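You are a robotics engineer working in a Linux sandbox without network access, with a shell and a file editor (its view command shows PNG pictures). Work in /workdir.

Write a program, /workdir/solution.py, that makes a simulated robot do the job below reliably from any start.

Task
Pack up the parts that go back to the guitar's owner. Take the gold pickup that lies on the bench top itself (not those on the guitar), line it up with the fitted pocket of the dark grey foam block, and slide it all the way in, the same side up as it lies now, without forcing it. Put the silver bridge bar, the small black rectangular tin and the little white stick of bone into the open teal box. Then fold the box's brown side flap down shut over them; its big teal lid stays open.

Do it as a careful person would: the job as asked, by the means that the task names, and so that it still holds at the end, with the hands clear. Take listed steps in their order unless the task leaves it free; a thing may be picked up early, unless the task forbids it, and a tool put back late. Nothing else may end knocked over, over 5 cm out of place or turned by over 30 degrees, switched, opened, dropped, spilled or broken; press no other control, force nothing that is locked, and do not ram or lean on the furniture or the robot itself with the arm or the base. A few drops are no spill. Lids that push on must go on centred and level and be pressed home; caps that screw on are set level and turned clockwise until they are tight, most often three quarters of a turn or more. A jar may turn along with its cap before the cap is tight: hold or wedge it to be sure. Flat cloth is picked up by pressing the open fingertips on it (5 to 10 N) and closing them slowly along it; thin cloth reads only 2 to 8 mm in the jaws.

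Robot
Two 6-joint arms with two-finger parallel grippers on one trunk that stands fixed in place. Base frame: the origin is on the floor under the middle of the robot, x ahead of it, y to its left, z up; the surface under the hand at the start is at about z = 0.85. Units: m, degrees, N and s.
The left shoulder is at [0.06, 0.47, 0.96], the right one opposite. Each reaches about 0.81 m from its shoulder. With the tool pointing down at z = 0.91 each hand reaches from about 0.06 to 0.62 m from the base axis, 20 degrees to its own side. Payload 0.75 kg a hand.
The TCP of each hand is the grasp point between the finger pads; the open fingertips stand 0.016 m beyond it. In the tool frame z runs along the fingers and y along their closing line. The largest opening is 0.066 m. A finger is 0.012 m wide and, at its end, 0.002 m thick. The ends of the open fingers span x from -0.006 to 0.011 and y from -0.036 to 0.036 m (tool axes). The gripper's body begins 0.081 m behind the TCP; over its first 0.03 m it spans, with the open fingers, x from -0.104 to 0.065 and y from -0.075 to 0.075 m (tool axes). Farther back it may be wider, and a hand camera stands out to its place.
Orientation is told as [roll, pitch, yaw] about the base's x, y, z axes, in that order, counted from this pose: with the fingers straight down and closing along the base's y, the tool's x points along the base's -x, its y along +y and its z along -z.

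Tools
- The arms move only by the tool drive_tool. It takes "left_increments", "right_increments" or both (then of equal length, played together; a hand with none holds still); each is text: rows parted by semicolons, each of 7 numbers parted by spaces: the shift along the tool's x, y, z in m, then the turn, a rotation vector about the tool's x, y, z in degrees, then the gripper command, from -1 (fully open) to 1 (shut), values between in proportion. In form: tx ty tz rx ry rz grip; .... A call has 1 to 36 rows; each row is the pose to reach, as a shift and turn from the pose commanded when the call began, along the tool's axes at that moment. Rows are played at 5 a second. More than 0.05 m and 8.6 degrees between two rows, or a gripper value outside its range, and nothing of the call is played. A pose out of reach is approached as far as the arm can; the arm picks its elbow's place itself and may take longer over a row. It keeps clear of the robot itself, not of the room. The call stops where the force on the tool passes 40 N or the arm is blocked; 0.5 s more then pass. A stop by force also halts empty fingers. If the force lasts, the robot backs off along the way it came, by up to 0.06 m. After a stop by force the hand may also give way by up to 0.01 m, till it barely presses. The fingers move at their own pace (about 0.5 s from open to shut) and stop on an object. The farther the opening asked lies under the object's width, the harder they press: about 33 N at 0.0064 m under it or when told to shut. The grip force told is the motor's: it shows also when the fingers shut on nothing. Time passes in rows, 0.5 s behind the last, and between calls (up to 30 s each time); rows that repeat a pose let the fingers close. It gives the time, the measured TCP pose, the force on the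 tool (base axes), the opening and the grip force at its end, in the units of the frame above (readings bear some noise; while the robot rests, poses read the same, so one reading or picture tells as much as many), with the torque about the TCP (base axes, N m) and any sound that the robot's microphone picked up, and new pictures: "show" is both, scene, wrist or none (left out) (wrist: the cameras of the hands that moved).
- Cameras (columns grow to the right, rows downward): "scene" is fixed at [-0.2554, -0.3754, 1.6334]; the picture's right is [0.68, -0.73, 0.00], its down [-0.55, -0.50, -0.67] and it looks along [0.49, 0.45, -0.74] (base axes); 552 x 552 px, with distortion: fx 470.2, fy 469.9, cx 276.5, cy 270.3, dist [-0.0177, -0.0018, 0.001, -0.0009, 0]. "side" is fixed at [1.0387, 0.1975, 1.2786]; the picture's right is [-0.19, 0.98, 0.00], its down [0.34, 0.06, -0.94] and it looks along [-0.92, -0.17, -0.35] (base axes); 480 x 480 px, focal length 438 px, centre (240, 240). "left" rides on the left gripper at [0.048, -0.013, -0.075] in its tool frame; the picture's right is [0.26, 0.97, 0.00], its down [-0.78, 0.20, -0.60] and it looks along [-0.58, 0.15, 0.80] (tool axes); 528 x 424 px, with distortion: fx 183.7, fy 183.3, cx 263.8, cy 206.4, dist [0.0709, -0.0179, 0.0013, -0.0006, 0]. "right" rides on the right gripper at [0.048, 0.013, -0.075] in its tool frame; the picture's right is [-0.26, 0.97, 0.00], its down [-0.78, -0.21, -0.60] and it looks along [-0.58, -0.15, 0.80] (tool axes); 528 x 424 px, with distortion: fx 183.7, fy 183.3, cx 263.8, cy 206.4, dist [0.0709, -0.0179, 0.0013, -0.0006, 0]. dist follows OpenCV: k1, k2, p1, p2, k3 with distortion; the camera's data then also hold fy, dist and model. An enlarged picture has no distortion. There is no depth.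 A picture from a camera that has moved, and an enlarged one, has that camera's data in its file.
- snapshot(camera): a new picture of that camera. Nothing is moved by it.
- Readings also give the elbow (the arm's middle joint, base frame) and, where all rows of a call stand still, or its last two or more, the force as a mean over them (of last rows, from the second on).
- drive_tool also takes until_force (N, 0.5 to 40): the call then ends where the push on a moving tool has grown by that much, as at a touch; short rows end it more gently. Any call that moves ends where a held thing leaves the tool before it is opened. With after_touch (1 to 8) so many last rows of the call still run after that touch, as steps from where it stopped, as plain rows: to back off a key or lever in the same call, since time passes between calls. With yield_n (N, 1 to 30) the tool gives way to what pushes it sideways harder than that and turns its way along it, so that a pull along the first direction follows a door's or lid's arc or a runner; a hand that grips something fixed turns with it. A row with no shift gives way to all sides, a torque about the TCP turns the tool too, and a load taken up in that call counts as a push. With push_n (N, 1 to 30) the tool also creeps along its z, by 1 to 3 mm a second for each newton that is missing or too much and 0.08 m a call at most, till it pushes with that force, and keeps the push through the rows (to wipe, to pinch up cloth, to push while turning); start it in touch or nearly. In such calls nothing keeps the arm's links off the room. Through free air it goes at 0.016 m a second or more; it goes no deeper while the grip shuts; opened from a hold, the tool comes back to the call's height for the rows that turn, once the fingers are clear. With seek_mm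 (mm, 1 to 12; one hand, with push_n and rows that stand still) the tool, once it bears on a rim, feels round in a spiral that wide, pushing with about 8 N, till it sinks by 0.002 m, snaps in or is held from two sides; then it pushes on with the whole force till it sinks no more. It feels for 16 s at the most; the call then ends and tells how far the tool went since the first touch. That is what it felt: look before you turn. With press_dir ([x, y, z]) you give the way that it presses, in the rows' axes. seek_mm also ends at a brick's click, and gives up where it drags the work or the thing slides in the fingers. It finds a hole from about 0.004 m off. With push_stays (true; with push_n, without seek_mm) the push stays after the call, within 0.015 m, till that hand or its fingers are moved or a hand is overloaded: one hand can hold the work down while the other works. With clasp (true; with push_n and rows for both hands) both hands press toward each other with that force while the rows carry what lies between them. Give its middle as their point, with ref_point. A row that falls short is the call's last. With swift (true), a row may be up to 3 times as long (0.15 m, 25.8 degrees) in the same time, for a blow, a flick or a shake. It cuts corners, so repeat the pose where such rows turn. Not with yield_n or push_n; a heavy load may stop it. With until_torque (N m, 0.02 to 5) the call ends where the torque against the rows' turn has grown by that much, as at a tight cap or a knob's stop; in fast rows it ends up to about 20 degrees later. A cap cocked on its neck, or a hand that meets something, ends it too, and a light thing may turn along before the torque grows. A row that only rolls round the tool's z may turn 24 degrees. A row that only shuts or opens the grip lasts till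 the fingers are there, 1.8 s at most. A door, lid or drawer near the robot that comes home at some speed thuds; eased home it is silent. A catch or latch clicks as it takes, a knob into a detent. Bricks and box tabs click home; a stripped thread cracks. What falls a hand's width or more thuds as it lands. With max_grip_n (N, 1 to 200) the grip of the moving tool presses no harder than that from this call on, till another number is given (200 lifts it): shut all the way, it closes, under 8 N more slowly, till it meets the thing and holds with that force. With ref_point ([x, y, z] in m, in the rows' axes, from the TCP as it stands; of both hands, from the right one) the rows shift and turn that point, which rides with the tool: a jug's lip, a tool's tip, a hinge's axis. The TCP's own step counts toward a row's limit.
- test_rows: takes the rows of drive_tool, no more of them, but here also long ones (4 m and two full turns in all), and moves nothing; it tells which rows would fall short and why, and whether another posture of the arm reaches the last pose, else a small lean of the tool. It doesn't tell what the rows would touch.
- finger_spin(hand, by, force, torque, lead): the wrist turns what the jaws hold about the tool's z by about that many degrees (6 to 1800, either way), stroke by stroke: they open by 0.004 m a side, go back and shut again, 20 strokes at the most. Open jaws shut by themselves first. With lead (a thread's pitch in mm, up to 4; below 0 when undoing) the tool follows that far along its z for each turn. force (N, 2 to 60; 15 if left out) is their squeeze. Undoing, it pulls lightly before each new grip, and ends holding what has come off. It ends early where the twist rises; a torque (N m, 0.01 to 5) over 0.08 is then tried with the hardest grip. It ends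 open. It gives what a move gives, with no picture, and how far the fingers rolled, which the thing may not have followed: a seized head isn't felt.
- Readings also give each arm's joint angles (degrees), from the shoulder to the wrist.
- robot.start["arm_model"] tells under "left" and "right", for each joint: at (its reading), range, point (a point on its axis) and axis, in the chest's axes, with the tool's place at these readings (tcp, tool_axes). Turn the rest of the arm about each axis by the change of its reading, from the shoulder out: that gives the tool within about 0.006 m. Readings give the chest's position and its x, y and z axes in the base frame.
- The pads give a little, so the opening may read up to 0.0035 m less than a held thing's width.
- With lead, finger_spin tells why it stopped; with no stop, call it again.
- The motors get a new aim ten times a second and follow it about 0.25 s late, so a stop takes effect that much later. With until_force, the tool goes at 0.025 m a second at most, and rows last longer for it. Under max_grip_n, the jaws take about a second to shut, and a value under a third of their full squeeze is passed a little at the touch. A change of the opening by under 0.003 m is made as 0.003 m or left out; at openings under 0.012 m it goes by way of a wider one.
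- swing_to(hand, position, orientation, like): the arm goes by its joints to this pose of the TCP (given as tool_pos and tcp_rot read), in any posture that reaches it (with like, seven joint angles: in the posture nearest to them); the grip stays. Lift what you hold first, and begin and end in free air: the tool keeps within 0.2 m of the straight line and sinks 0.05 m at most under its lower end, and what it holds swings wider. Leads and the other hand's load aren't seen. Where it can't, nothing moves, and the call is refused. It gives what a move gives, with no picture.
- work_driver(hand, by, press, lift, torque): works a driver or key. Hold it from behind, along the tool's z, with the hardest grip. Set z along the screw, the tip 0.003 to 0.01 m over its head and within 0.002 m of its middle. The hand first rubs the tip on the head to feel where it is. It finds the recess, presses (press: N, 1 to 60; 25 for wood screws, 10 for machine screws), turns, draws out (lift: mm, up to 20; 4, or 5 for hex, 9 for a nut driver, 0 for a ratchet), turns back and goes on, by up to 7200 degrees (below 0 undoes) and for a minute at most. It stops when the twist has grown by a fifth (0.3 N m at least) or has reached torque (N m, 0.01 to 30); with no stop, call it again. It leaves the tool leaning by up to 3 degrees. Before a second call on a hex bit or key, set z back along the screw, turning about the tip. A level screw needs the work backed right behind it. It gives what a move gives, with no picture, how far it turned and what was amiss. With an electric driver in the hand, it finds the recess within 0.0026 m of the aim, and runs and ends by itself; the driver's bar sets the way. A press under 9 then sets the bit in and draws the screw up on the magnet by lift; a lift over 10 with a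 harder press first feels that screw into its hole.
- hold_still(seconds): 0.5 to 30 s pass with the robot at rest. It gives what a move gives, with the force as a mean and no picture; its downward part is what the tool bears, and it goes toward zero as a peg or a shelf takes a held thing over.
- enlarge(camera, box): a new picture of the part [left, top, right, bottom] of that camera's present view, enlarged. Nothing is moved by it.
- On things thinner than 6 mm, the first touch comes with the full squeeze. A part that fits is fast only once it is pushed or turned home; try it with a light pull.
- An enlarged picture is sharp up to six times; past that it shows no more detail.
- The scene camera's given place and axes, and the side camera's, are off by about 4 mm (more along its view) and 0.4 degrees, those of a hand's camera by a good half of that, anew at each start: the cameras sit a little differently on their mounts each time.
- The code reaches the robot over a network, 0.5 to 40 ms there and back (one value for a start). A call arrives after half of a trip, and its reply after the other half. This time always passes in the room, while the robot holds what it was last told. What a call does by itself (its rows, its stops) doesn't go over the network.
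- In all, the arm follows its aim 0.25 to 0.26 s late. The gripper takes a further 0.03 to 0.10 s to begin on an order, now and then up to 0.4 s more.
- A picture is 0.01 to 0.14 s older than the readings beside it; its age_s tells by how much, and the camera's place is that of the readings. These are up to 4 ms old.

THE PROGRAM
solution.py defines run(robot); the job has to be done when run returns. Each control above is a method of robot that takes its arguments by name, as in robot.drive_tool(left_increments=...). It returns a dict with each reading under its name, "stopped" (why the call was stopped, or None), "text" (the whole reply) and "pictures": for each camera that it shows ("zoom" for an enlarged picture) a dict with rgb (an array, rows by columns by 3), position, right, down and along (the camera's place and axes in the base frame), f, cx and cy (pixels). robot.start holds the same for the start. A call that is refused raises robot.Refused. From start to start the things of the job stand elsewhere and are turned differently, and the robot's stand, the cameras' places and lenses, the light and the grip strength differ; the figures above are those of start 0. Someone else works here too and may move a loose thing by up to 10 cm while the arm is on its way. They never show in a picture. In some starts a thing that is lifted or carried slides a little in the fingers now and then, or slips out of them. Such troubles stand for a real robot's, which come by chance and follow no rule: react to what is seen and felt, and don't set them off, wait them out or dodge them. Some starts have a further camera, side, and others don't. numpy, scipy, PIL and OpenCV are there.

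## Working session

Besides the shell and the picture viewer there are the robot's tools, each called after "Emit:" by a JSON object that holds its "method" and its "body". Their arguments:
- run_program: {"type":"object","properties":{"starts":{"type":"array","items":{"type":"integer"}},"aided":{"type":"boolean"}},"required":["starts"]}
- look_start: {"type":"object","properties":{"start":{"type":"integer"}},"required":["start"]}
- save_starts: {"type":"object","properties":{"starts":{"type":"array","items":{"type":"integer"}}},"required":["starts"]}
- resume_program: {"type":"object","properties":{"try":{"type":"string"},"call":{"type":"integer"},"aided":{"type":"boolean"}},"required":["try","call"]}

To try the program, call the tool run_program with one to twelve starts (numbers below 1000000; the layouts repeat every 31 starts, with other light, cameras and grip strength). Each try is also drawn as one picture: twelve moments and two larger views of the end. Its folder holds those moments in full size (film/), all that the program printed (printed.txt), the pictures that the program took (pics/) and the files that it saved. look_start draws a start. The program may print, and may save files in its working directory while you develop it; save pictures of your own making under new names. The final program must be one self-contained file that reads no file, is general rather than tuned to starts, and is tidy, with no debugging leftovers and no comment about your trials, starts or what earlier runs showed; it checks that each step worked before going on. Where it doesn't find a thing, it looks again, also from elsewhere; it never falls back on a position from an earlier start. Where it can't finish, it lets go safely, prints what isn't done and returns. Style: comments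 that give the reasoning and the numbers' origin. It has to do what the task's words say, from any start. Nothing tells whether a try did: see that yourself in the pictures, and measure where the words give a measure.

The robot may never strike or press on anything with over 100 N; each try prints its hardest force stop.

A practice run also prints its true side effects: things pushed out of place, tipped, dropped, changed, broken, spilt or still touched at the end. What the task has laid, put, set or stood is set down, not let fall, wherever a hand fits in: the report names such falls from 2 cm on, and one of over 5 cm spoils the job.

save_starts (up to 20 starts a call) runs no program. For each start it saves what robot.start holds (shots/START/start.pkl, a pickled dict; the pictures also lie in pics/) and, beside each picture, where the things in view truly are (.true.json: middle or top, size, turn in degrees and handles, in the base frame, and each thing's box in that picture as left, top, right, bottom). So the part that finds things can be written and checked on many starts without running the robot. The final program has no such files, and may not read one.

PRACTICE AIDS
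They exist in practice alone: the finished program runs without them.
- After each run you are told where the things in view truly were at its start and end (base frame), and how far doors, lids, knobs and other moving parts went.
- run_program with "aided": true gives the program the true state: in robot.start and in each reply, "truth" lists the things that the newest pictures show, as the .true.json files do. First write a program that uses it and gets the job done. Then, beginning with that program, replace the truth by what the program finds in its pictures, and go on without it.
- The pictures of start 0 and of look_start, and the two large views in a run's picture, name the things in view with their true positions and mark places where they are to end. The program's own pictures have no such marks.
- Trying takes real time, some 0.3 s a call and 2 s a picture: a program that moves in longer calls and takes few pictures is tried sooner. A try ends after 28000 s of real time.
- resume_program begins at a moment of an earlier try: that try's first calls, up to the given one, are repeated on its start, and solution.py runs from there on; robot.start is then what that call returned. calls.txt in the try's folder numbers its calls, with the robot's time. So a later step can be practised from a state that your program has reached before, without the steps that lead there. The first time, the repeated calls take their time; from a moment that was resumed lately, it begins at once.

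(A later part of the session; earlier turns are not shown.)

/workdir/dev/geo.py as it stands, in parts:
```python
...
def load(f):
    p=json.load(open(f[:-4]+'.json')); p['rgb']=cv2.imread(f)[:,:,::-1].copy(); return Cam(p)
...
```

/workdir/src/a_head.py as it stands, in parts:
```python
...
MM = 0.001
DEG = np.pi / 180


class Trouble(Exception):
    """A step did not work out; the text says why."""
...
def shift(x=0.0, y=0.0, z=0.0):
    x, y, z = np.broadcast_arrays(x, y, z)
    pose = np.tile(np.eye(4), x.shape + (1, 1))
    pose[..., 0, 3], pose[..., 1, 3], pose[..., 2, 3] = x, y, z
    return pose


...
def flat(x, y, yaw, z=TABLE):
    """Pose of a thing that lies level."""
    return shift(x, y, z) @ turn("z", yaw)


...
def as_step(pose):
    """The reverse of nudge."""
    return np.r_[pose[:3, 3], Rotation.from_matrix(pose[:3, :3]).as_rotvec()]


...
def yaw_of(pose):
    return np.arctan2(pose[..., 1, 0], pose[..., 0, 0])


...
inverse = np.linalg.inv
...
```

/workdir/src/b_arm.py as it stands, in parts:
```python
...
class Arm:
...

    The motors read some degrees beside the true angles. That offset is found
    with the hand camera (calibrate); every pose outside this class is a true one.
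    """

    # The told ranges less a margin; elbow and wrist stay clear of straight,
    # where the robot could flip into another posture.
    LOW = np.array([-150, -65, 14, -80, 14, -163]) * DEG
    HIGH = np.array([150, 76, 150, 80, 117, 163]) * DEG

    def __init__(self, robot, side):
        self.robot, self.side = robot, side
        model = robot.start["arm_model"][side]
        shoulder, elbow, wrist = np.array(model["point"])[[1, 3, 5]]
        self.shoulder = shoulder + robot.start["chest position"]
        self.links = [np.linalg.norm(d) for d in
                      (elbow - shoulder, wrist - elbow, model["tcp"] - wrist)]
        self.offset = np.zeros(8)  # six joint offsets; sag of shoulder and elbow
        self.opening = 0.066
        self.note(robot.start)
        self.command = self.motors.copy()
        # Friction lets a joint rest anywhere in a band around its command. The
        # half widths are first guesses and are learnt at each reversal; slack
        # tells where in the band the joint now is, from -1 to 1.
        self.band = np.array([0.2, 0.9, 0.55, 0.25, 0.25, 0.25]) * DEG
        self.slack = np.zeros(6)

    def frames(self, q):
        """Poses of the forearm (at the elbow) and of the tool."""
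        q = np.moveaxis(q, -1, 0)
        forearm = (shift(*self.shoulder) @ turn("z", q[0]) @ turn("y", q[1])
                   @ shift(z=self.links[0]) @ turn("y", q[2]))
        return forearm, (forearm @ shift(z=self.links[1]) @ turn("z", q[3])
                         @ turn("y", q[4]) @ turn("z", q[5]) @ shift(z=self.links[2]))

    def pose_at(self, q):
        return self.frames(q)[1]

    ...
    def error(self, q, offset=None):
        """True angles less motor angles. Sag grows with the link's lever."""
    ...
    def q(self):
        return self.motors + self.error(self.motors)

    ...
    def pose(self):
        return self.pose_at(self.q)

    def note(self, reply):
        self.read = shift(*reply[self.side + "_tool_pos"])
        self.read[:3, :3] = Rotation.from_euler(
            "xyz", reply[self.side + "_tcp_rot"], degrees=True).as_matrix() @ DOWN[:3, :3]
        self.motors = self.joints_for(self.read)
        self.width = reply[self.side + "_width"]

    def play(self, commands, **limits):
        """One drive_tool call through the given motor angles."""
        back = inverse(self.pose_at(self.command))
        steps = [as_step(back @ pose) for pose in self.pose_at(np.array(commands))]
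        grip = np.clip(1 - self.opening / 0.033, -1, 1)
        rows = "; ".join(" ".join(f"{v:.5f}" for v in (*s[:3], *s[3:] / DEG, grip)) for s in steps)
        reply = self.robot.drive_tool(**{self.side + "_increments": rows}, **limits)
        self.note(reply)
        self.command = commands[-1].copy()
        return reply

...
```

View /workdir/start0/pics/000_scene.png

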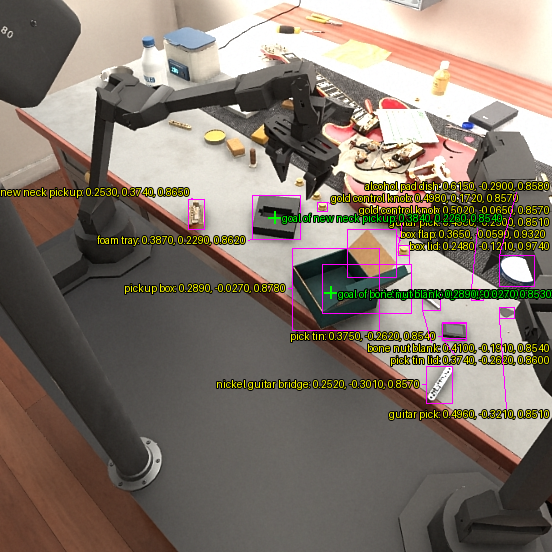

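View /workdir/tmp/b.png

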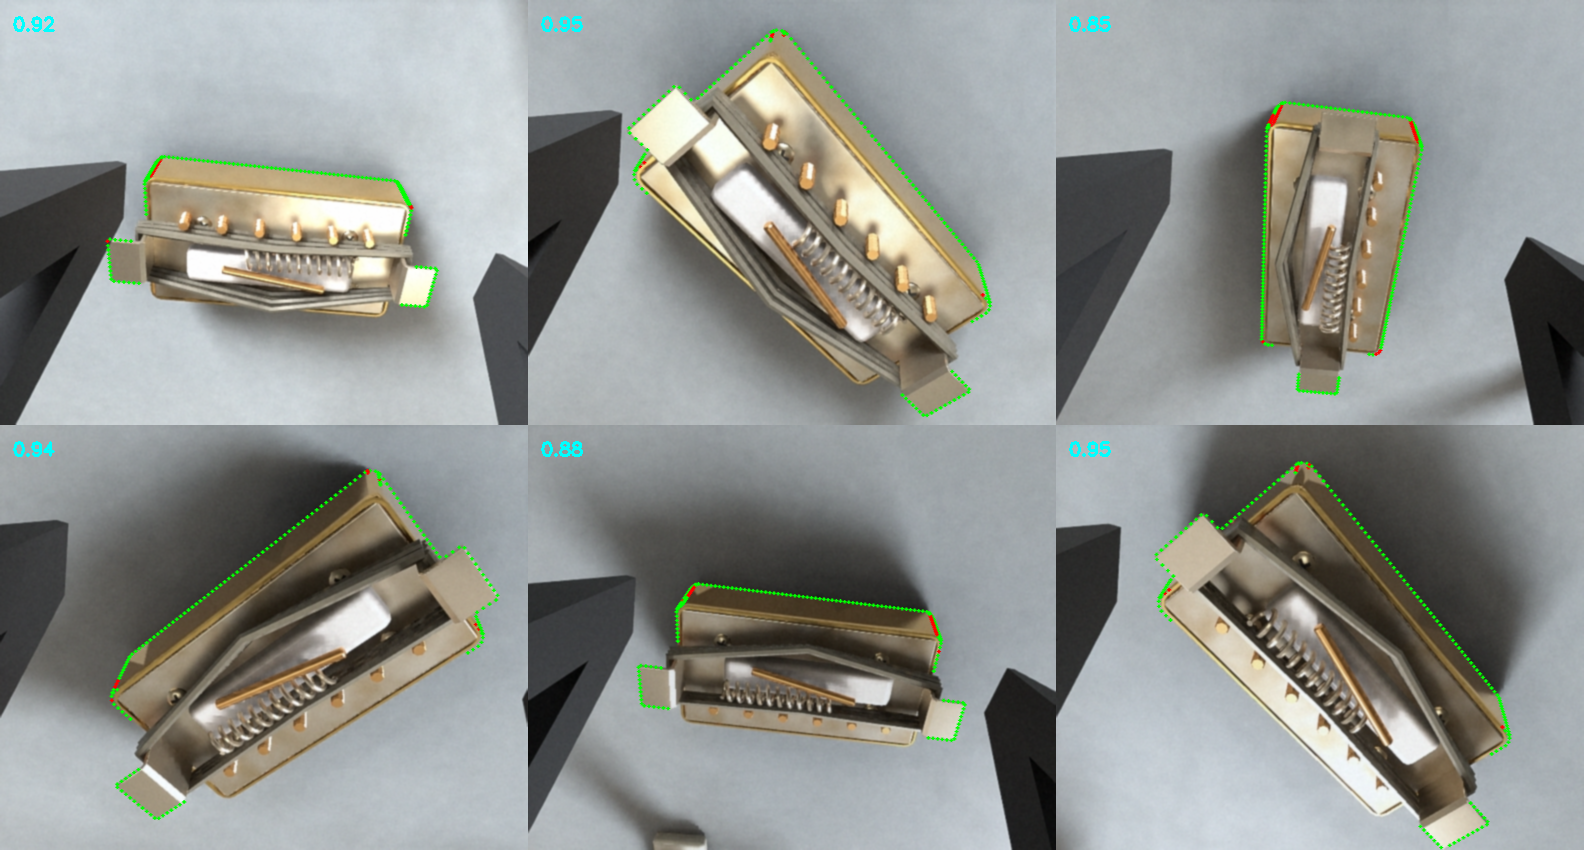

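View /workdir/tmp/a.png

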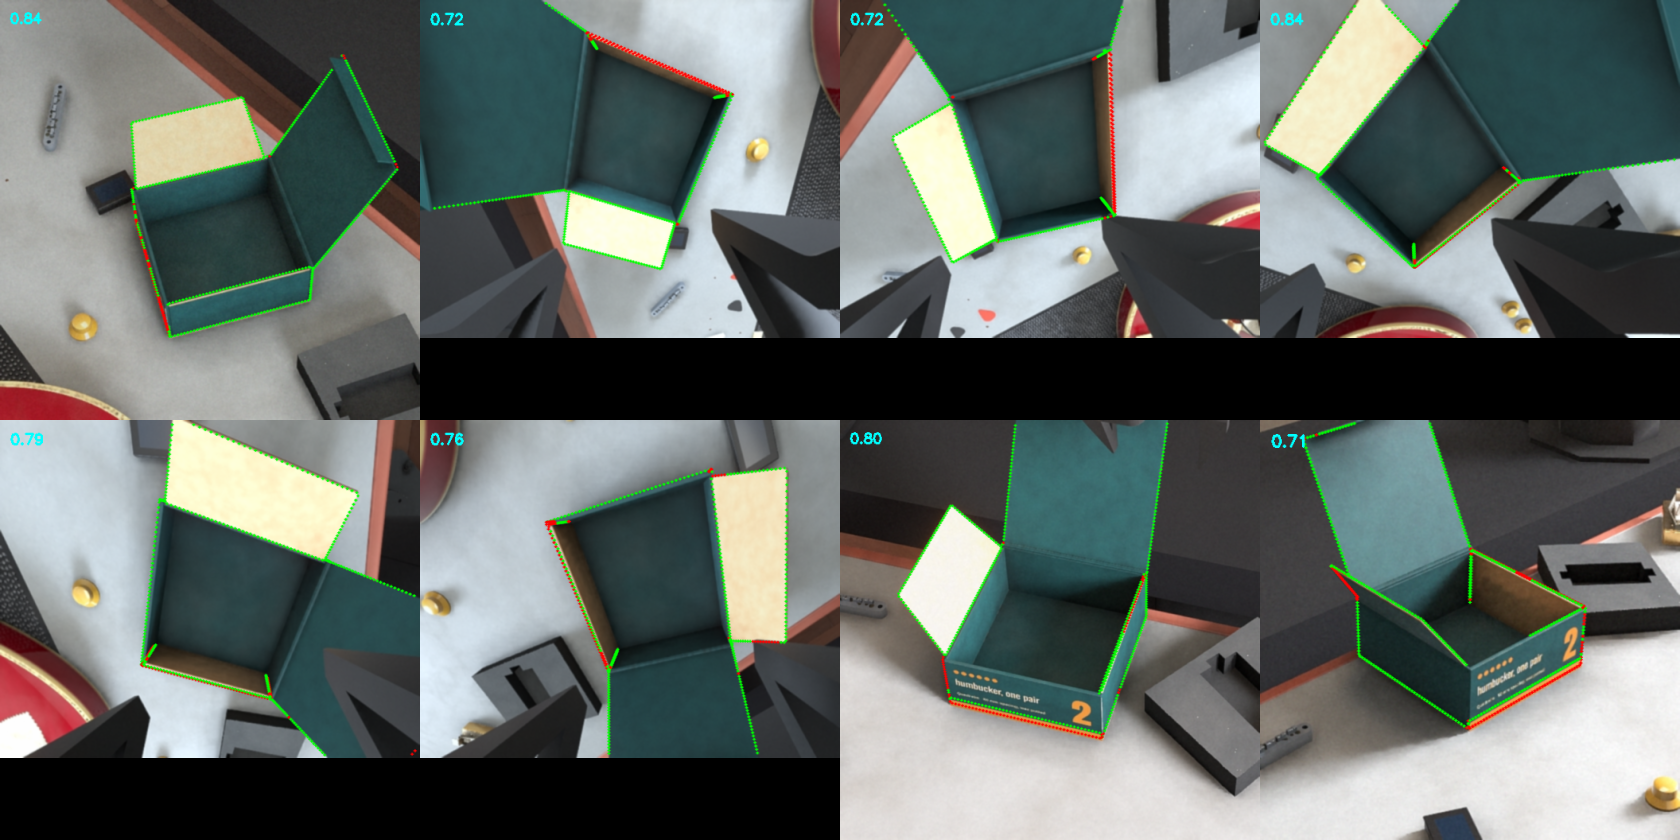

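```bash
cd /workdir; python3 - <<'E'
import json,pickle
t=json.load(open('shots/0/pics/'+sorted(__import__('os').listdir('shots/0/pics'))[0].split('.')[0].replace('left','scene')+'.true.json'))
for x in (t if isinstance(t,list) else t.get('things',t)): print(x)
E
ls shots/0/pics; python3 dev/summ.py | head -70
```

```text
{'name': 'new neck pickup', 'centre': [0.253, 0.374, 0.865], 'size': [0.085, 0.037, 0.03], 'yaw': 49.0, 'tilt': 0, 'foot_top_z': [0.85, 0.879], 'box': [188, 199, 204, 229]}
{'name': 'foam tray pocket', 'top': [0.384, 0.226, 0.854], 'size': [0.072, 0.039], 'yaw': -59.0}
{'name': 'nickel guitar bridge', 'centre': [0.252, -0.301, 0.857], 'size': [0.084, 0.012, 0.014], 'yaw': -176.0, 'tilt': 0, 'foot_top_z': [0.85, 0.864], 'box': [426, 366, 452, 403]}
{'name': 'pickup box', 'top': [0.289, -0.027, 0.853], 'size': [0.112, 0.116], 'yaw': 157.0}
{'name': 'pick tin', 'centre': [0.375, -0.262, 0.854], 'size': [0.044, 0.03, 0.009], 'yaw': -57.0, 'tilt': 0, 'foot_top_z': [0.85, 0.859], 'box': [442, 323, 466, 340]}
{'name': 'bone nut blank', 'centre': [0.41, -0.191, 0.854], 'size': [0.043, 0.005, 0.008], 'yaw': 82.0, 'tilt': 0, 'foot_top_z': [0.85, 0.858], 'box': [422, 295, 440, 310]}
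{'name': 'box flap', 'centre': [0.365, -0.059, 0.932], 'handles': [[0.381, -0.064, 0.954]], 'moves': 'turns', 'axis': [0.39, 0.92, 0.0], 'pivot': [0.375, 0.009, 0.907], 'now': 126.0, 'shut_open': [0.0, 170.0], 'box': [347, 229, 396, 277]}
{'name': 'box lid', 'centre': [0.248, -0.121, 0.974], 'handles': [[0.239, -0.142, 1.031]], 'moves': 'turns', 'axis': [0.92, -0.39, 0.0], 'pivot': [0.262, -0.088, 0.908], 'now': 118.2, 'shut_open': [0.0, 175.0], 'box': [322, 264, 411, 313]}
{'name': 'pick tin lid', 'centre': [0.374, -0.262, 0.86], 'handles': [[0.362, -0.271, 0.86]], 'moves': 'turns', 'axis': [-0.54, 0.84, 0.0], 'pivot': [0.388, -0.254, 0.86], 'now': -0.0, 'shut_open': [0.0, 120.0], 'box': [442, 322, 466, 338]}
{'name': 'pickup box', 'centre': [0.289, -0.027, 0.878], 'size': [0.13, 0.134, 0.056], 'yaw': 157.0, 'tilt': 0, 'foot_top_z': [0.85, 0.906], 'box': [292, 248, 379, 330]}
{'name': 'guitar pick', 'centre': [0.496, -0.25, 0.851], 'size': [0.027, 0.03, 0.001], 'yaw': -80.0, 'tilt': 0, 'foot_top_z': [0.85, 0.851], 'box': [471, 289, 483, 300]}
{'name': 'guitar pick', 'centre': [0.496, -0.321, 0.851], 'size': [0.027, 0.03, 0.001], 'yaw': 40.0, 'tilt': 0, 'foot_top_z': [0.85, 0.851], 'box': [499, 307, 514, 318]}
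{'name': 'foam tray', 'centre': [0.387, 0.229, 0.862], 'size': [0.111, 0.126, 0.025], 'yaw': -59.0, 'tilt': 0, 'foot_top_z': [0.85, 0.875], 'box': [252, 195, 300, 239]}
{'name': 'gold control knob', 'centre': [0.502, -0.065, 0.857], 'size': [0.026, 0.026, 0.014], 'yaw': -90.0, 'tilt': 0, 'foot_top_z': [0.85, 0.864], 'box': [398, 245, 409, 255]}
{'name': 'gold control knob', 'centre': [0.498, 0.172, 0.857], 'size': [0.026, 0.026, 0.014], 'yaw': -90.0, 'tilt': 0, 'foot_top_z': [0.85, 0.864], 'box': [317, 202, 327, 211]}
{'name': 'alcohol pad dish', 'centre': [0.615, -0.29, 0.858], 'size': [0.08, 0.078, 0.012], 'yaw': -90.0, 'tilt': 0, 'foot_top_z': [0.852, 0.863], 'box': [499, 255, 534, 286]}
000_left.json
000_left.png
000_left.true.json
000_right.json
000_right.png
000_right.true.json
000_scene.json
000_scene.png
000_scene.true.json
000_side.json
000_side.png
000_side.true.json
0 True [0.2807, 0.0746, 1.0947] [0.3516, -0.2272, 1.0669] [0.0, -0.0, 0.9597] [-0.2554 -0.3754  1.6334] 470.2 (552, 552, 3) 183.7 (424, 528, 3)
   PU (0.253,0.374,0.865)     49 | foam (0.387,0.229,0.862)    -59 | pocket (0.384,0.226,0.854)    -59 | box (0.289,-0.027,0.878)    157 | flap (0.365,-0.059,0.932)    126 | lid (0.248,-0.121,0.974)    118
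   BR (0.252,-0.301,0.857)   -176 | tin (0.375,-0.262,0.854)    -57 | bone (0.410,-0.191,0.854)     82
    [[0.085, 0.037, 0.03], [0.111, 0.126, 0.025], [0.072, 0.039], [0.13, 0.134, 0.056], [0.084, 0.012, 0.014], [0.044, 0.03, 0.009], [0.043, 0.005, 0.008]]
1 True [0.271, 0.1028, 1.0668] [0.2911, -0.2019, 1.1207] [0.0, -0.0001, 0.9602] [0.8407 0.1001 1.693 ] 454.0 (552, 552, 3) 183.7 (424, 528, 3)
   PU (0.298,0.399,0.865)     63 | foam (0.341,0.169,0.862)   -145 | pocket (0.338,0.171,0.854)   -145 | box (0.391,-0.040,0.878)    -12 | flap (0.310,-0.023,0.932)    126 | lid (0.413,0.061,0.974)    118
   BR (0.262,-0.156,0.857)     96 | tin (0.402,-0.279,0.854)   -133 | bone (0.342,-0.334,0.854)   -139
    [[0.085, 0.037, 0.03], [0.111, 0.126, 0.025], [0.072, 0.039], [0.13, 0.134, 0.056], [0.084, 0.012, 0.014], [0.044, 0.03, 0.009], [0.043, 0.005, 0.008]]
2 True [0.2891, 0.0256, 1.0653] [0.2752, -0.2233, 1.1618] [0.0, -0.0001, 0.96] [0.9167 0.1825 1.5961] 570.3 (552, 552, 3) 183.7 (424, 528, 3)
   PU (0.313,0.280,0.865)    -53 | foam (0.351,0.117,0.862)   -127 | pocket (0.348,0.118,0.854)   -127 | box (0.341,-0.050,0.878)     90 | flap (0.342,-0.133,0.932)    126 | lid (0.239,-0.051,0.974)    118
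   BR (0.334,-0.249,0.857)    -88 | tin (0.489,-0.204,0.854)    -25 | bone (0.345,-0.325,0.854)     21
    [[0.085, 0.037, 0.03], [0.111, 0.126, 0.025], [0.072, 0.039], [0.13, 0.134, 0.056], [0.084, 0.012, 0.014], [0.044, 0.03, 0.009], [0.043, 0.005, 0.008]]
3 True [0.2853, 0.0527, 1.0653] [0.2825, -0.2141, 1.1508] [-0.0001, 0.0, 0.9598] [0.9956 0.0459 1.9803] 731.3 (552, 552, 3) 183.7 (424, 528, 3)
   PU (0.256,0.257,0.865)    105 | foam (0.266,0.095,0.862)    -20 | pocket (0.266,0.091,0.854)    -20 | box (0.417,-0.070,0.878)    -90 | flap (0.416,0.013,0.932)    126 | lid (0.519,-0.070,0.974)    118
   BR (0.302,-0.191,0.857)     62 | tin (0.440,-0.278,0.854)     76 | bone (0.392,-0.338,0.854)     97
    [[0.085, 0.037, 0.03], [0.111, 0.126, 0.025], [0.072, 0.039], [0.13, 0.134, 0.056], [0.084, 0.012, 0.014], [0.044, 0.03, 0.009], [0.043, 0.005, 0.008]]
4 True [0.2741, 0.0957, 1.0663] [0.2733, -0.0958, 1.0661] [-0.0, 0.0001, 0.9599] [ 0.8986 -0.0835  1.6052] 463.2 (552, 552, 3) 183.7 (424, 528, 3)
   PU (0.248,0.404,0.865)     49 | foam (0.291,0.284,0.862)    -86 | pocket (0.288,0.283,0.854)    -86 | box (0.370,0.044,0.878)     43 | flap (0.310,-0.013,0.932)    126 | lid (0.300,0.119,0.974)    118
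   BR (0.287,-0.323,0.857)   -124 | tin (0.409,-0.212,0.854)   -113 | bone (0.397,-0.266,0.854)   -157
    [[0.085, 0.037, 0.03], [0.111, 0.126, 0.025], [0.072, 0.039], [0.13, 0.134, 0.056], [0.084, 0.012, 0.014], [0.044, 0.03, 0.009], [0.043, 0.005, 0.008]]
5 True [0.2818, 0.0703, 1.0898] [0.298, -0.1918, 1.1227] [-0.0001, 0.0002, 0.9602] [0.9316 0.2533 1.5658] 479.8 (552, 552, 3) 183.7 (424, 528, 3)
   PU (0.398,0.344,0.865)    -67 | foam (0.311,0.197,0.862)    -59 | pocket (0.308,0.194,0.854)    -59 | box (0.319,-0.092,0.878)     68 | flap (0.288,-0.169,0.932)    126 | lid (0.224,-0.054,0.974)    118
   BR (0.338,-0.240,0.857)     96 | tin (0.388,-0.218,0.854)     31 | bone (0.420,-0.329,0.854)     35
    [[0.085, 0.037, 0.03], [0.111, 0.126, 0.025], [0.072, 0.039], [0.13, 0.134, 0.056], [0.084, 0.012, 0.014], [0.044, 0.03, 0.009], [0.043, 0.005, 0.008]]
6 True [0.2793, 0.0796, 1.0661] [0.3112, -0.1694, 1.0678] [0.0002, -0.0001, 0.9599] [ 0.9823 -0.2879  1.5554] 544.8 (552, 552, 3) 183.7 (424, 528, 3)
   PU (0.443,0.421,0.865)    -21 | foam (0.397,0.164,0.862)   -100 | pocket (0.393,0.163,0.854)   -100 | box (0.443,-0.050,0.878)     -3 | flap (0.360,-0.047,0.932)    126 | lid (0.448,0.052,0.974)    118
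   BR (0.308,-0.183,0.857)   -168 | tin (0.460,-0.260,0.854)     97 | bone (0.517,-0.306,0.854)    -23
    [[0.085, 0.037, 0.03], [0.111, 0.126, 0.025], [0.072, 0.039], [0.13, 0.134, 0.056], [0.084, 0.012, 0.014], [0.044, 0.03, 0.009], [0.043, 0.005, 0.008]]
7 True [0.2898, 0.0178, 1.0649] [0.3229, -0.2663, 1.0679] [0.0001, -0.0, 0.96] [0.7623 0.3412 1.7272] 661.1 (552, 552, 3) 183.7 (424, 528, 3)
   PU (0.405,0.253,0.865)     32 | foam (0.410,0.118,0.862)    156 | pocket (0.410,0.122,0.854)    156 | box (0.413,-0.082,0.878)     64 | flap (0.377,-0.157,0.932)    126 | lid (0.321,-0.037,0.974)    118
   BR (0.423,-0.329,0.857)     44 | tin (0.440,-0.212,0.854)    -13 | bone (0.506,-0.445,0.854)     15
    [[0.085, 0.037, 0.03], [0.111, 0.126, 0.025], [0.072, 0.039], [0.13, 0.134, 0.056], [0.084, 0.012, 0.014], [0.044, 0.03, 0.009], [0.043, 0.005, 0.008]]
8 True [0.2741, 0.0953, 1.067] [0.2714, -0.1027, 1.0669] [-0.0001, -0.0, 0.96] [ 0.7486 -0.4825  1.6766] 521.6 (552, 552, 3) 183.7 (424, 528, 3)
   PU (0.287,0.367,0.865)     84 | foam (0.326,0.240,0.862)     -9 | pocket (0.326,0.236,0.854)     -9 | box (0.371,-0.010,0.878)   -121 | flap (0.412,0.061,0.932)    126 | lid (0.459,-0.063,0.974)    118
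   BR (0.423,-0.272,0.857)    -86 | tin (0.498,-0.360,0.854)    -86 | bone (0.467,-0.193,0.854)     35
    [[0.085, 0.037, 0.03], [0.111, 0.126, 0.025], [0.072, 0.039], [0.13, 0.134, 0.056], [0.084, 0.012, 0.014], [0.044, 0.03, 0.009], [0.043, 0.005, 0.008]]
9 True [0.2796, 0.0768, 1.09] [0.3197, -0.1516, 1.067] [0.0001, -0.0002, 0.9601] [ 0.8691 -0.3176  1.54  ] 528.7 (552, 552, 3) 183.7 (424, 528, 3)
   PU (0.332,0.492,0.865)    155 | foam (0.355,0.153,0.862)   -115 | pocket (0.351,0.154,0.854)   -115 | box (0.282,-0.062,0.878)   -160 | flap (0.359,-0.034,0.932)    126 | lid (0.316,-0.158,0.974)    118
   BR (0.320,-0.202,0.857)   -166 | tin (0.434,-0.188,0.854)   -166 | bone (0.411,-0.254,0.854)   -121
    [[0.085, 0.037, 0.03], [0.111, 0.126, 0.025], [0.072, 0.039], [0.13, 0.134, 0.056], [0.084, 0.012, 0.014], [0.044, 0.03, 0.009], [0.043, 0.005, 0.008]]
10 True [0.2901, 0.0128, 1.0654] [0.3091, -0.2823, 1.1638] [-0.0001, 0.0, 0.9601] [-0.1962 -0.3587  1.7053] 695.0 (552, 552, 3) 183.7 (424, 528, 3)
   PU (0.374,0.277,0.865)    127 | foam (0.322,0.115,0.862)    -80 | pocket (0.319,0.113,0.854)    -80 | box (0.371,-0.062,0.878)    109 | flap (0.398,-0.140,0.932)    126 | lid (0.274,-0.096,0.974)    118
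   BR (0.293,-0.261,0.857)    -87 | tin (0.366,-0.301,0.854)     26 | bone (0.465,-0.331,0.854)    100
    [[0.085, 0.037, 0.03], [0.111, 0.126, 0.025], [0.072, 0.039], [0.13, 0.134, 0.056], [0.084, 0.012, 0.014], [0.044, 0.03, 0.009], [0.043, 0.005, 0.008]]
11 True [0.2834, 0.0629, 1.0661] [0.3029, -0.1842, 1.1188] [-0.0, -0.0, 0.9598] [ 0.7455 -0.3968  1.735 ] 503.4 (552, 552, 3) 183.7 (424, 528, 3)
   PU (0.418,0.422,0.865)     16 | foam (0.321,0.162,0.862)     63 | pocket (0.325,0.161,0.854)     63 | box (0.404,-0.103,0.878)    132 | flap (0.459,-0.164,0.932)    126 | lid (0.327,-0.171,0.974)    118
   BR (0.373,-0.357,0.857)   -100 | tin (0.463,-0.273,0.854)    -50 | bone (0.470,-0.363,0.854)    111
    [[0.085, 0.037, 0.03], [0.111, 0.126, 0.025], [0.072, 0.039], [0.13, 0.134, 0.056], [0.084, 0.012, 0.014], [0.044, 0.03, 0.009], [0.043, 0.005, 0.008]]
12 True [0.2865, 0.0468, 1.0653] [0.281, -0.3105, 1.1472] [0.0001, 0.0001, 0.9599] [ 0.7432 -0.5534  1.6539] 544.5 (552, 552, 3) 183.7 (424, 528, 3)
   PU (0.266,0.209,0.865)     17 | foam (0.360,0.079,0.862)     25 | pocket (0.362,0.076,0.854)     25 | box (0.374,-0.117,0.878)   -166 | flap (0.454,-0.097,0.932)    126 | lid (0.398,-0.217,0.974)    118
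   BR (0.273,-0.310,0.857)   -113 | tin (0.403,-0.288,0.854)   -137 | bone (0.451,-0.456,0.854)    148
    [[0.085, 0.037, 0.03], [0.111, 0.126, 0.025], [0.072, 0.039], [0.13, 0.134, 0.056], [0.084, 0.012, 0.014], [0.044, 0.03, 0.009], [0.043, 0.005, 0.008]]
13 True [0.2887, 0.0338, 1.0656] [0.3046, -0.2874, 1.1138] [-0.0002, 0.0, 0.96] [ 0.9949 -0.4609  1.9978] 731.3 (552, 552, 3) 183.7 (424, 528, 3)
   PU (0.430,0.276,0.865)   -119 | foam (0.420,0.046,0.862)    112 | pocket (0.423,0.048,0.854)    112 | box (0.326,-0.129,0.878)   -172 | flap (0.408,-0.117,0.932)    126 | lid (0.341,-0.231,0.974)    118
   BR (0.447,-0.222,0.857)    132 | tin (0.468,-0.414,0.854)     -2 | bone (0.449,-0.325,0.854)    -39
    [[0.085, 0.037, 0.03], [0.111, 0.126, 0.025], [0.072, 0.039], [0.13, 0.134, 0.056], [0.084, 0.012, 0.014], [0.044, 0.03, 0.009], [0.043, 0.005, 0.008]]
14 True [0.2842, 0.0572, 1.0662] [0.3374, -0.2472, 1.0679] [0.0001, 0.0, 0.96] [0.743  0.5568 1.5674] 543.2 (552, 552, 3) 183.7 (424, 528, 3)
   PU (0.458,0.344,0.865)   -103 | foam (0.437,0.124,0.862)     30 | pocket (0.440,0.121,0.854)     30 | box (0.348,-0.051,0.878)     11 | flap (0.267,-0.067,0.932)    126 | lid (0.329,0.050,0.974)    118
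   BR (0.369,-0.258,0.857)     25 | tin (0.481,-0.165,0.854)     -2 | bone (0.433,-0.349,0.854)    162
    [[0.085, 0.037, 0.03], [0.111, 0.126, 0.025], [0.072, 0.039], [0.13, 0.134, 0.056], [0.084, 0.012, 0.014], [0.044, 0.03, 0.009], [0.043, 0.005, 0.008]]
15 True [0.2876, 0.0336, 1.0657] [0.2998, -0.2925, 1.1564] [0.0001, 0.0002, 0.96] [1.2484 0.2255 1.8026] 681.0 (552, 552, 3) 183.7 (424, 528, 3)
   PU (0.298,0.310,0.865)    -74 | foam (0.380,0.158,0.862)     66 | pocket (0.384,0.157,0.854)     66 | box (0.311,-0.153,0.878)   -144 | flap (0.377,-0.104,0.932)    126 | lid (0.371,-0.236,0.974)    118
   BR (0.344,-0.308,0.857)   -141 | tin (0.427,-0.367,0.854)   -163 | bone (0.389,-0.443,0.854)   -148
    [[0.085, 0.037, 0.03], [0.111, 0.126, 0.025], [0.072, 0.039], [0.13, 0.134, 0.056], [0.084, 0.012, 0.014], [0.044, 0.03, 0.009], [0.043, 0.005, 0.008]]
16 True [0.2858, 0.0495, 1.0651] [0.359, -0.266, 1.0678] [-0.0, -0.0001, 0.9601] [0.7226 0.3121 1.8121] 442.4 (552, 552, 3) 183.7 (424, 528, 3)
   PU (0.297,0.397,0.865)    -24 | foam (0.299,0.153,0.862)   -138 | pocket (0.296,0.155,0.854)   -138 | box (0.384,-0.073,0.878)    -75 | flap (0.361,0.006,0.932)    126 | lid (0.482,-0.046,0.974)    118
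   BR (0.298,-0.349,0.857)    147 | tin (0.416,-0.213,0.854)   -173 | bone (0.462,-0.400,0.854)    101
    [[0.085, 0.037, 0.03], [0.111, 0.126, 0.025], [0.072, 0.039], [0.13, 0.134, 0.056], [0.084, 0.012, 0.014], [0.044, 0.03, 0.009], [0.043, 0.005, 0.008]]
17 True [0.3172, 0.1575, 1.0664] [0.3127, -0.1666, 1.0674] [-0.0001, 0.0001, 0.9599] [ 0.6609 -0.2835  1.7258] 538.5 (552, 552, 3) 183.7 (424, 528, 3)
   PU (0.455,0.395,0.865)    -90 | foam (0.424,0.188,0.862)     50 | pocket (0.427,0.187,0.854)     50 | box (0.467,-0.020,0.878)    -90 | flap (0.466,0.063,0.932)    126 | lid (0.569,-0.020,0.974)    118
```

```bash
cd /workdir; cp -r src tmp/src_v0; python3 - <<'E'
s=open('src/b_arm.py').read()
a=s.index("    def __init__"); 
s=s.replace('''    HIGH = np.array([150, 76, 150, 80, 117, 163]) * DEG
''','''    HIGH = np.array([150, 76, 150, 80, 117, 163]) * DEG
    # Friction holds a joint this far behind its command, whichever way it goes.
    BAND = np.array([0.12, 0.8, 0.38, 0.1, 0.1, 0.1]) * DEG
    # Usual size of the six joint offsets and of the shoulder's and elbow's sag.
    OFFSET_SPREAD = np.array([0.8, 1, 1.2, 2.5, 2.5, 3, 1, 1]) * DEG
''')
s=s.replace('''        self.offset = np.zeros(8)  # six joint offsets; sag of shoulder and elbow
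        self.opening = 0.066
''','''        self.offset = np.zeros(8)
        self.opening = WIDE_OPEN
''')
a=s.index("        # Friction lets a joint rest"); b=s.index("    def frames")
s=s[:a]+'''        self.droop = np.zeros(6)  # how far the motors rest from their command, friction apart
        self.slack = np.zeros(6)  # the way each joint went last, from -1 to 1

'''+s[b:]
a=s.index("    def play")
s=s[:a]+'''    def play(self, commands):
        """One drive_tool call through the given motor angles."""
        back = inverse(self.pose_at(self.command))
        steps = as_step(back @ self.pose_at(np.array(commands)))
        grip = np.clip(1 - 2 * self.opening / WIDE_OPEN, -1, 1)
        rows = "; ".join(" ".join(f"{v:.5f}" for v in (*s[:3], *s[3:] / DEG, grip)) for s in steps)
        reply = self.robot.drive_tool(**{self.side + "_increments": rows})
        self.note(reply)
        self.command = commands[-1]
        if reply["stopped"]:
            self.command, self.slack = self.motors + self.droop, np.zeros(6)
            raise Trouble(f"the {self.side} arm was stopped ({reply['stopped']})")

    def set_opening(self, opening):
        self.opening = opening
        self.play([self.command] * 2)

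    def subdivide(self, path, stride):
        """Even steps along a path of joint angles: stride metres or 7 degrees at most."""
        fine = np.vstack([path[0], *(np.linspace(a, b, 20)[1:] for a, b in zip(path, path[1:]))])
        poses = self.pose_at(fine)
        moved, turned = np.linalg.norm(as_step(inverse(poses[:-1]) @ poses[1:]).reshape(-1, 2, 3), axis=2).T
        length = np.r_[0, np.cumsum(np.maximum(moved / stride, turned / (7 * DEG)) + 1e-9)]
        marks = np.linspace(0, length[-1], int(length[-1]) + 2)
        return np.stack([np.interp(marks, length, joint) for joint in fine.T], 1)

    def follow(self, path, stride=0.025, free=True):
        """Go through the true joint angles of path, stride metres a row.

        What is left over after a free move is droop and is made up for from then
        on. A move into contact teaches nothing: the soft arm just presses, with
        about 1 N for each millimetre that it is held back.
        """
        aims = self.subdivide(np.vstack([self.q, path]), stride)
        ease = np.array([[0.6], [0.9], [1]])  # so that the joints do not coast past the end
        aims = np.vstack([aims[1:-1], aims[-2] + ease * (aims[-1] - aims[-2])])
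        aims -= self.error(aims - self.error(aims))
        for part in np.array_split(aims, -(-len(aims) // 22)):  # 22 rows turn under 180 degrees
            commands = []
            for last, aim in zip([self.motors, *part], part):
                self.slack = np.clip(self.slack + (aim - last) / (0.03 * DEG), -1, 1)
                commands.append(aim + self.droop + self.BAND * self.slack)
            self.play(commands)
            if free:
                self.droop = np.clip(self.droop + 0.85 * (aim - self.motors), -3 * DEG, 3 * DEG)

    def miss(self, q):
        """From the fingertips to where they would be at q."""
        return (self.pose_at(q) @ TIP - self.pose @ TIP)[:3, 3]

    def settle(self, q, within=MM):
        for _ in range(4):
            if np.linalg.norm(self.miss(q)) < within:
                break
            self.follow([q], 0.005)

    def calibrate(self, looks):
        """Find the offsets with which all looks show one thing lying level on the bench.

        A look holds the motor angles, the thing's pose in the tool frame and its
        covariance. Returns the thing's pose and the worst miss in standard deviations.
        """
        motors, seen, covariance = (np.array(part) for part in zip(*looks))
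        model_noise = np.diag(np.repeat([0.5 * MM, 0.2 * DEG], 3) ** 2)
        whiten = inverse(np.linalg.cholesky(covariance + model_noise))

        def misses(v):
            poses = self.pose_at(motors + self.error(motors, v[:8])) @ seen
            steps = whiten @ as_step(inverse(poses) @ flat(*v[8:]))[..., None]
            return np.r_[v[:8] / self.OFFSET_SPREAD, steps.ravel()]

        rough = self.pose_at(motors[0] + self.error(motors[0])) @ seen[0]
        fit = least_squares(misses, np.r_[self.offset, rough[:2, 3], yaw_of(rough)], x_scale=0.01)
        self.offset = fit.x[:8]
        return flat(*fit.x[8:]), np.abs(fit.fun).max()
'''
open('src/b_arm.py','w').write(s)
s=open('src/a_head.py').read()
s=s.replace('''    return np.r_[pose[:3, 3], Rotation.from_matrix(pose[:3, :3]).as_rotvec()]''','''    return np.concatenate([pose[..., :3, 3], Rotation.from_matrix(pose[..., :3, :3]).as_rotvec()], -1)''')
s=s.replace('''DEG = np.pi / 180
''','''DEG = np.pi / 180
WIDE_OPEN = 0.066
''')
s+='''TIP = shift(3 * MM, 0, 16 * MM)  # the middle between the fingertips, in the tool frame
'''
open('src/a_head.py','w').write(s)
E
python3 - <<'E'
import pickle
L=pickle.load(open('/workdir/runs/006_start7/log.pkl','rb'))
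for tag,side,p,Rc,o in L:
    if tag in('boxz','boxw'):
        print(tag,[k for k in o.keys()]); z=o['pictures']['zoom']; print({k:(v.shape if k=='rgb' else v) for k,v in z.items()}); break
S=pickle.load(open('/workdir/shots/0/start.pkl','rb'))
print({k:(v.shape if k=='rgb' else v) for k,v in S['pictures']['left'].items()})
E
ls runs; ls runs/006_start7/pics | head -30
```

```text
boxz ['stopped', 'text', '3.36 times; it has an f, cx and cy of its own', 'truth', 'pictures']
{'position': array([1.1885, 0.0044, 1.3395]), 'right': array([-0.1183,  0.993 ,  0.    ]), 'down': array([ 0.367 ,  0.0437, -0.9292]), 'along': array([-0.9227, -0.11  , -0.3696]), 'f': 1437.0, 'cx': 251.7, 'cy': 83.9, 'age_s': 0.033, 'rgb': (480, 480, 3)}
{'position': array([0.2341, 0.062 , 1.17  ]), 'right': array([-0.2565,  0.9664,  0.012 ]), 'down': array([0.7779, 0.1991, 0.596 ]), 'along': array([ 0.5737,  0.1623, -0.8028]), 'f': 183.7, 'cx': 263.8, 'cy': 206.4, 'fy': 183.3, 'dist': array([ 0.0709, -0.0179,  0.0013, -0.0006,  0.    ]), 'model': 'radial', 'age_s': 0.038, 'rgb': (424, 528, 3)}
003_start2
004_start8
005_start26
006_start7
007_start19
007_start22
007_start25
008_start13
008_start2
000_left.json
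000_left.png
000_right.json
000_right.png
000_scene.json
000_scene.png
000_side.json
000_side.png
003_zoom.json
003_zoom.png
006_zoom.json
006_zoom.png
009_zoom.json
009_zoom.png
010_zoom.json
010_zoom.png
011_right.json
011_right.png
013_zoom.json
013_zoom.png
014_right.json
014_right.png
015_zoom.json
015_zoom.png
016_right.json
016_right.png
017_zoom.json
017_zoom.png
018_right.json
018_right.png
```

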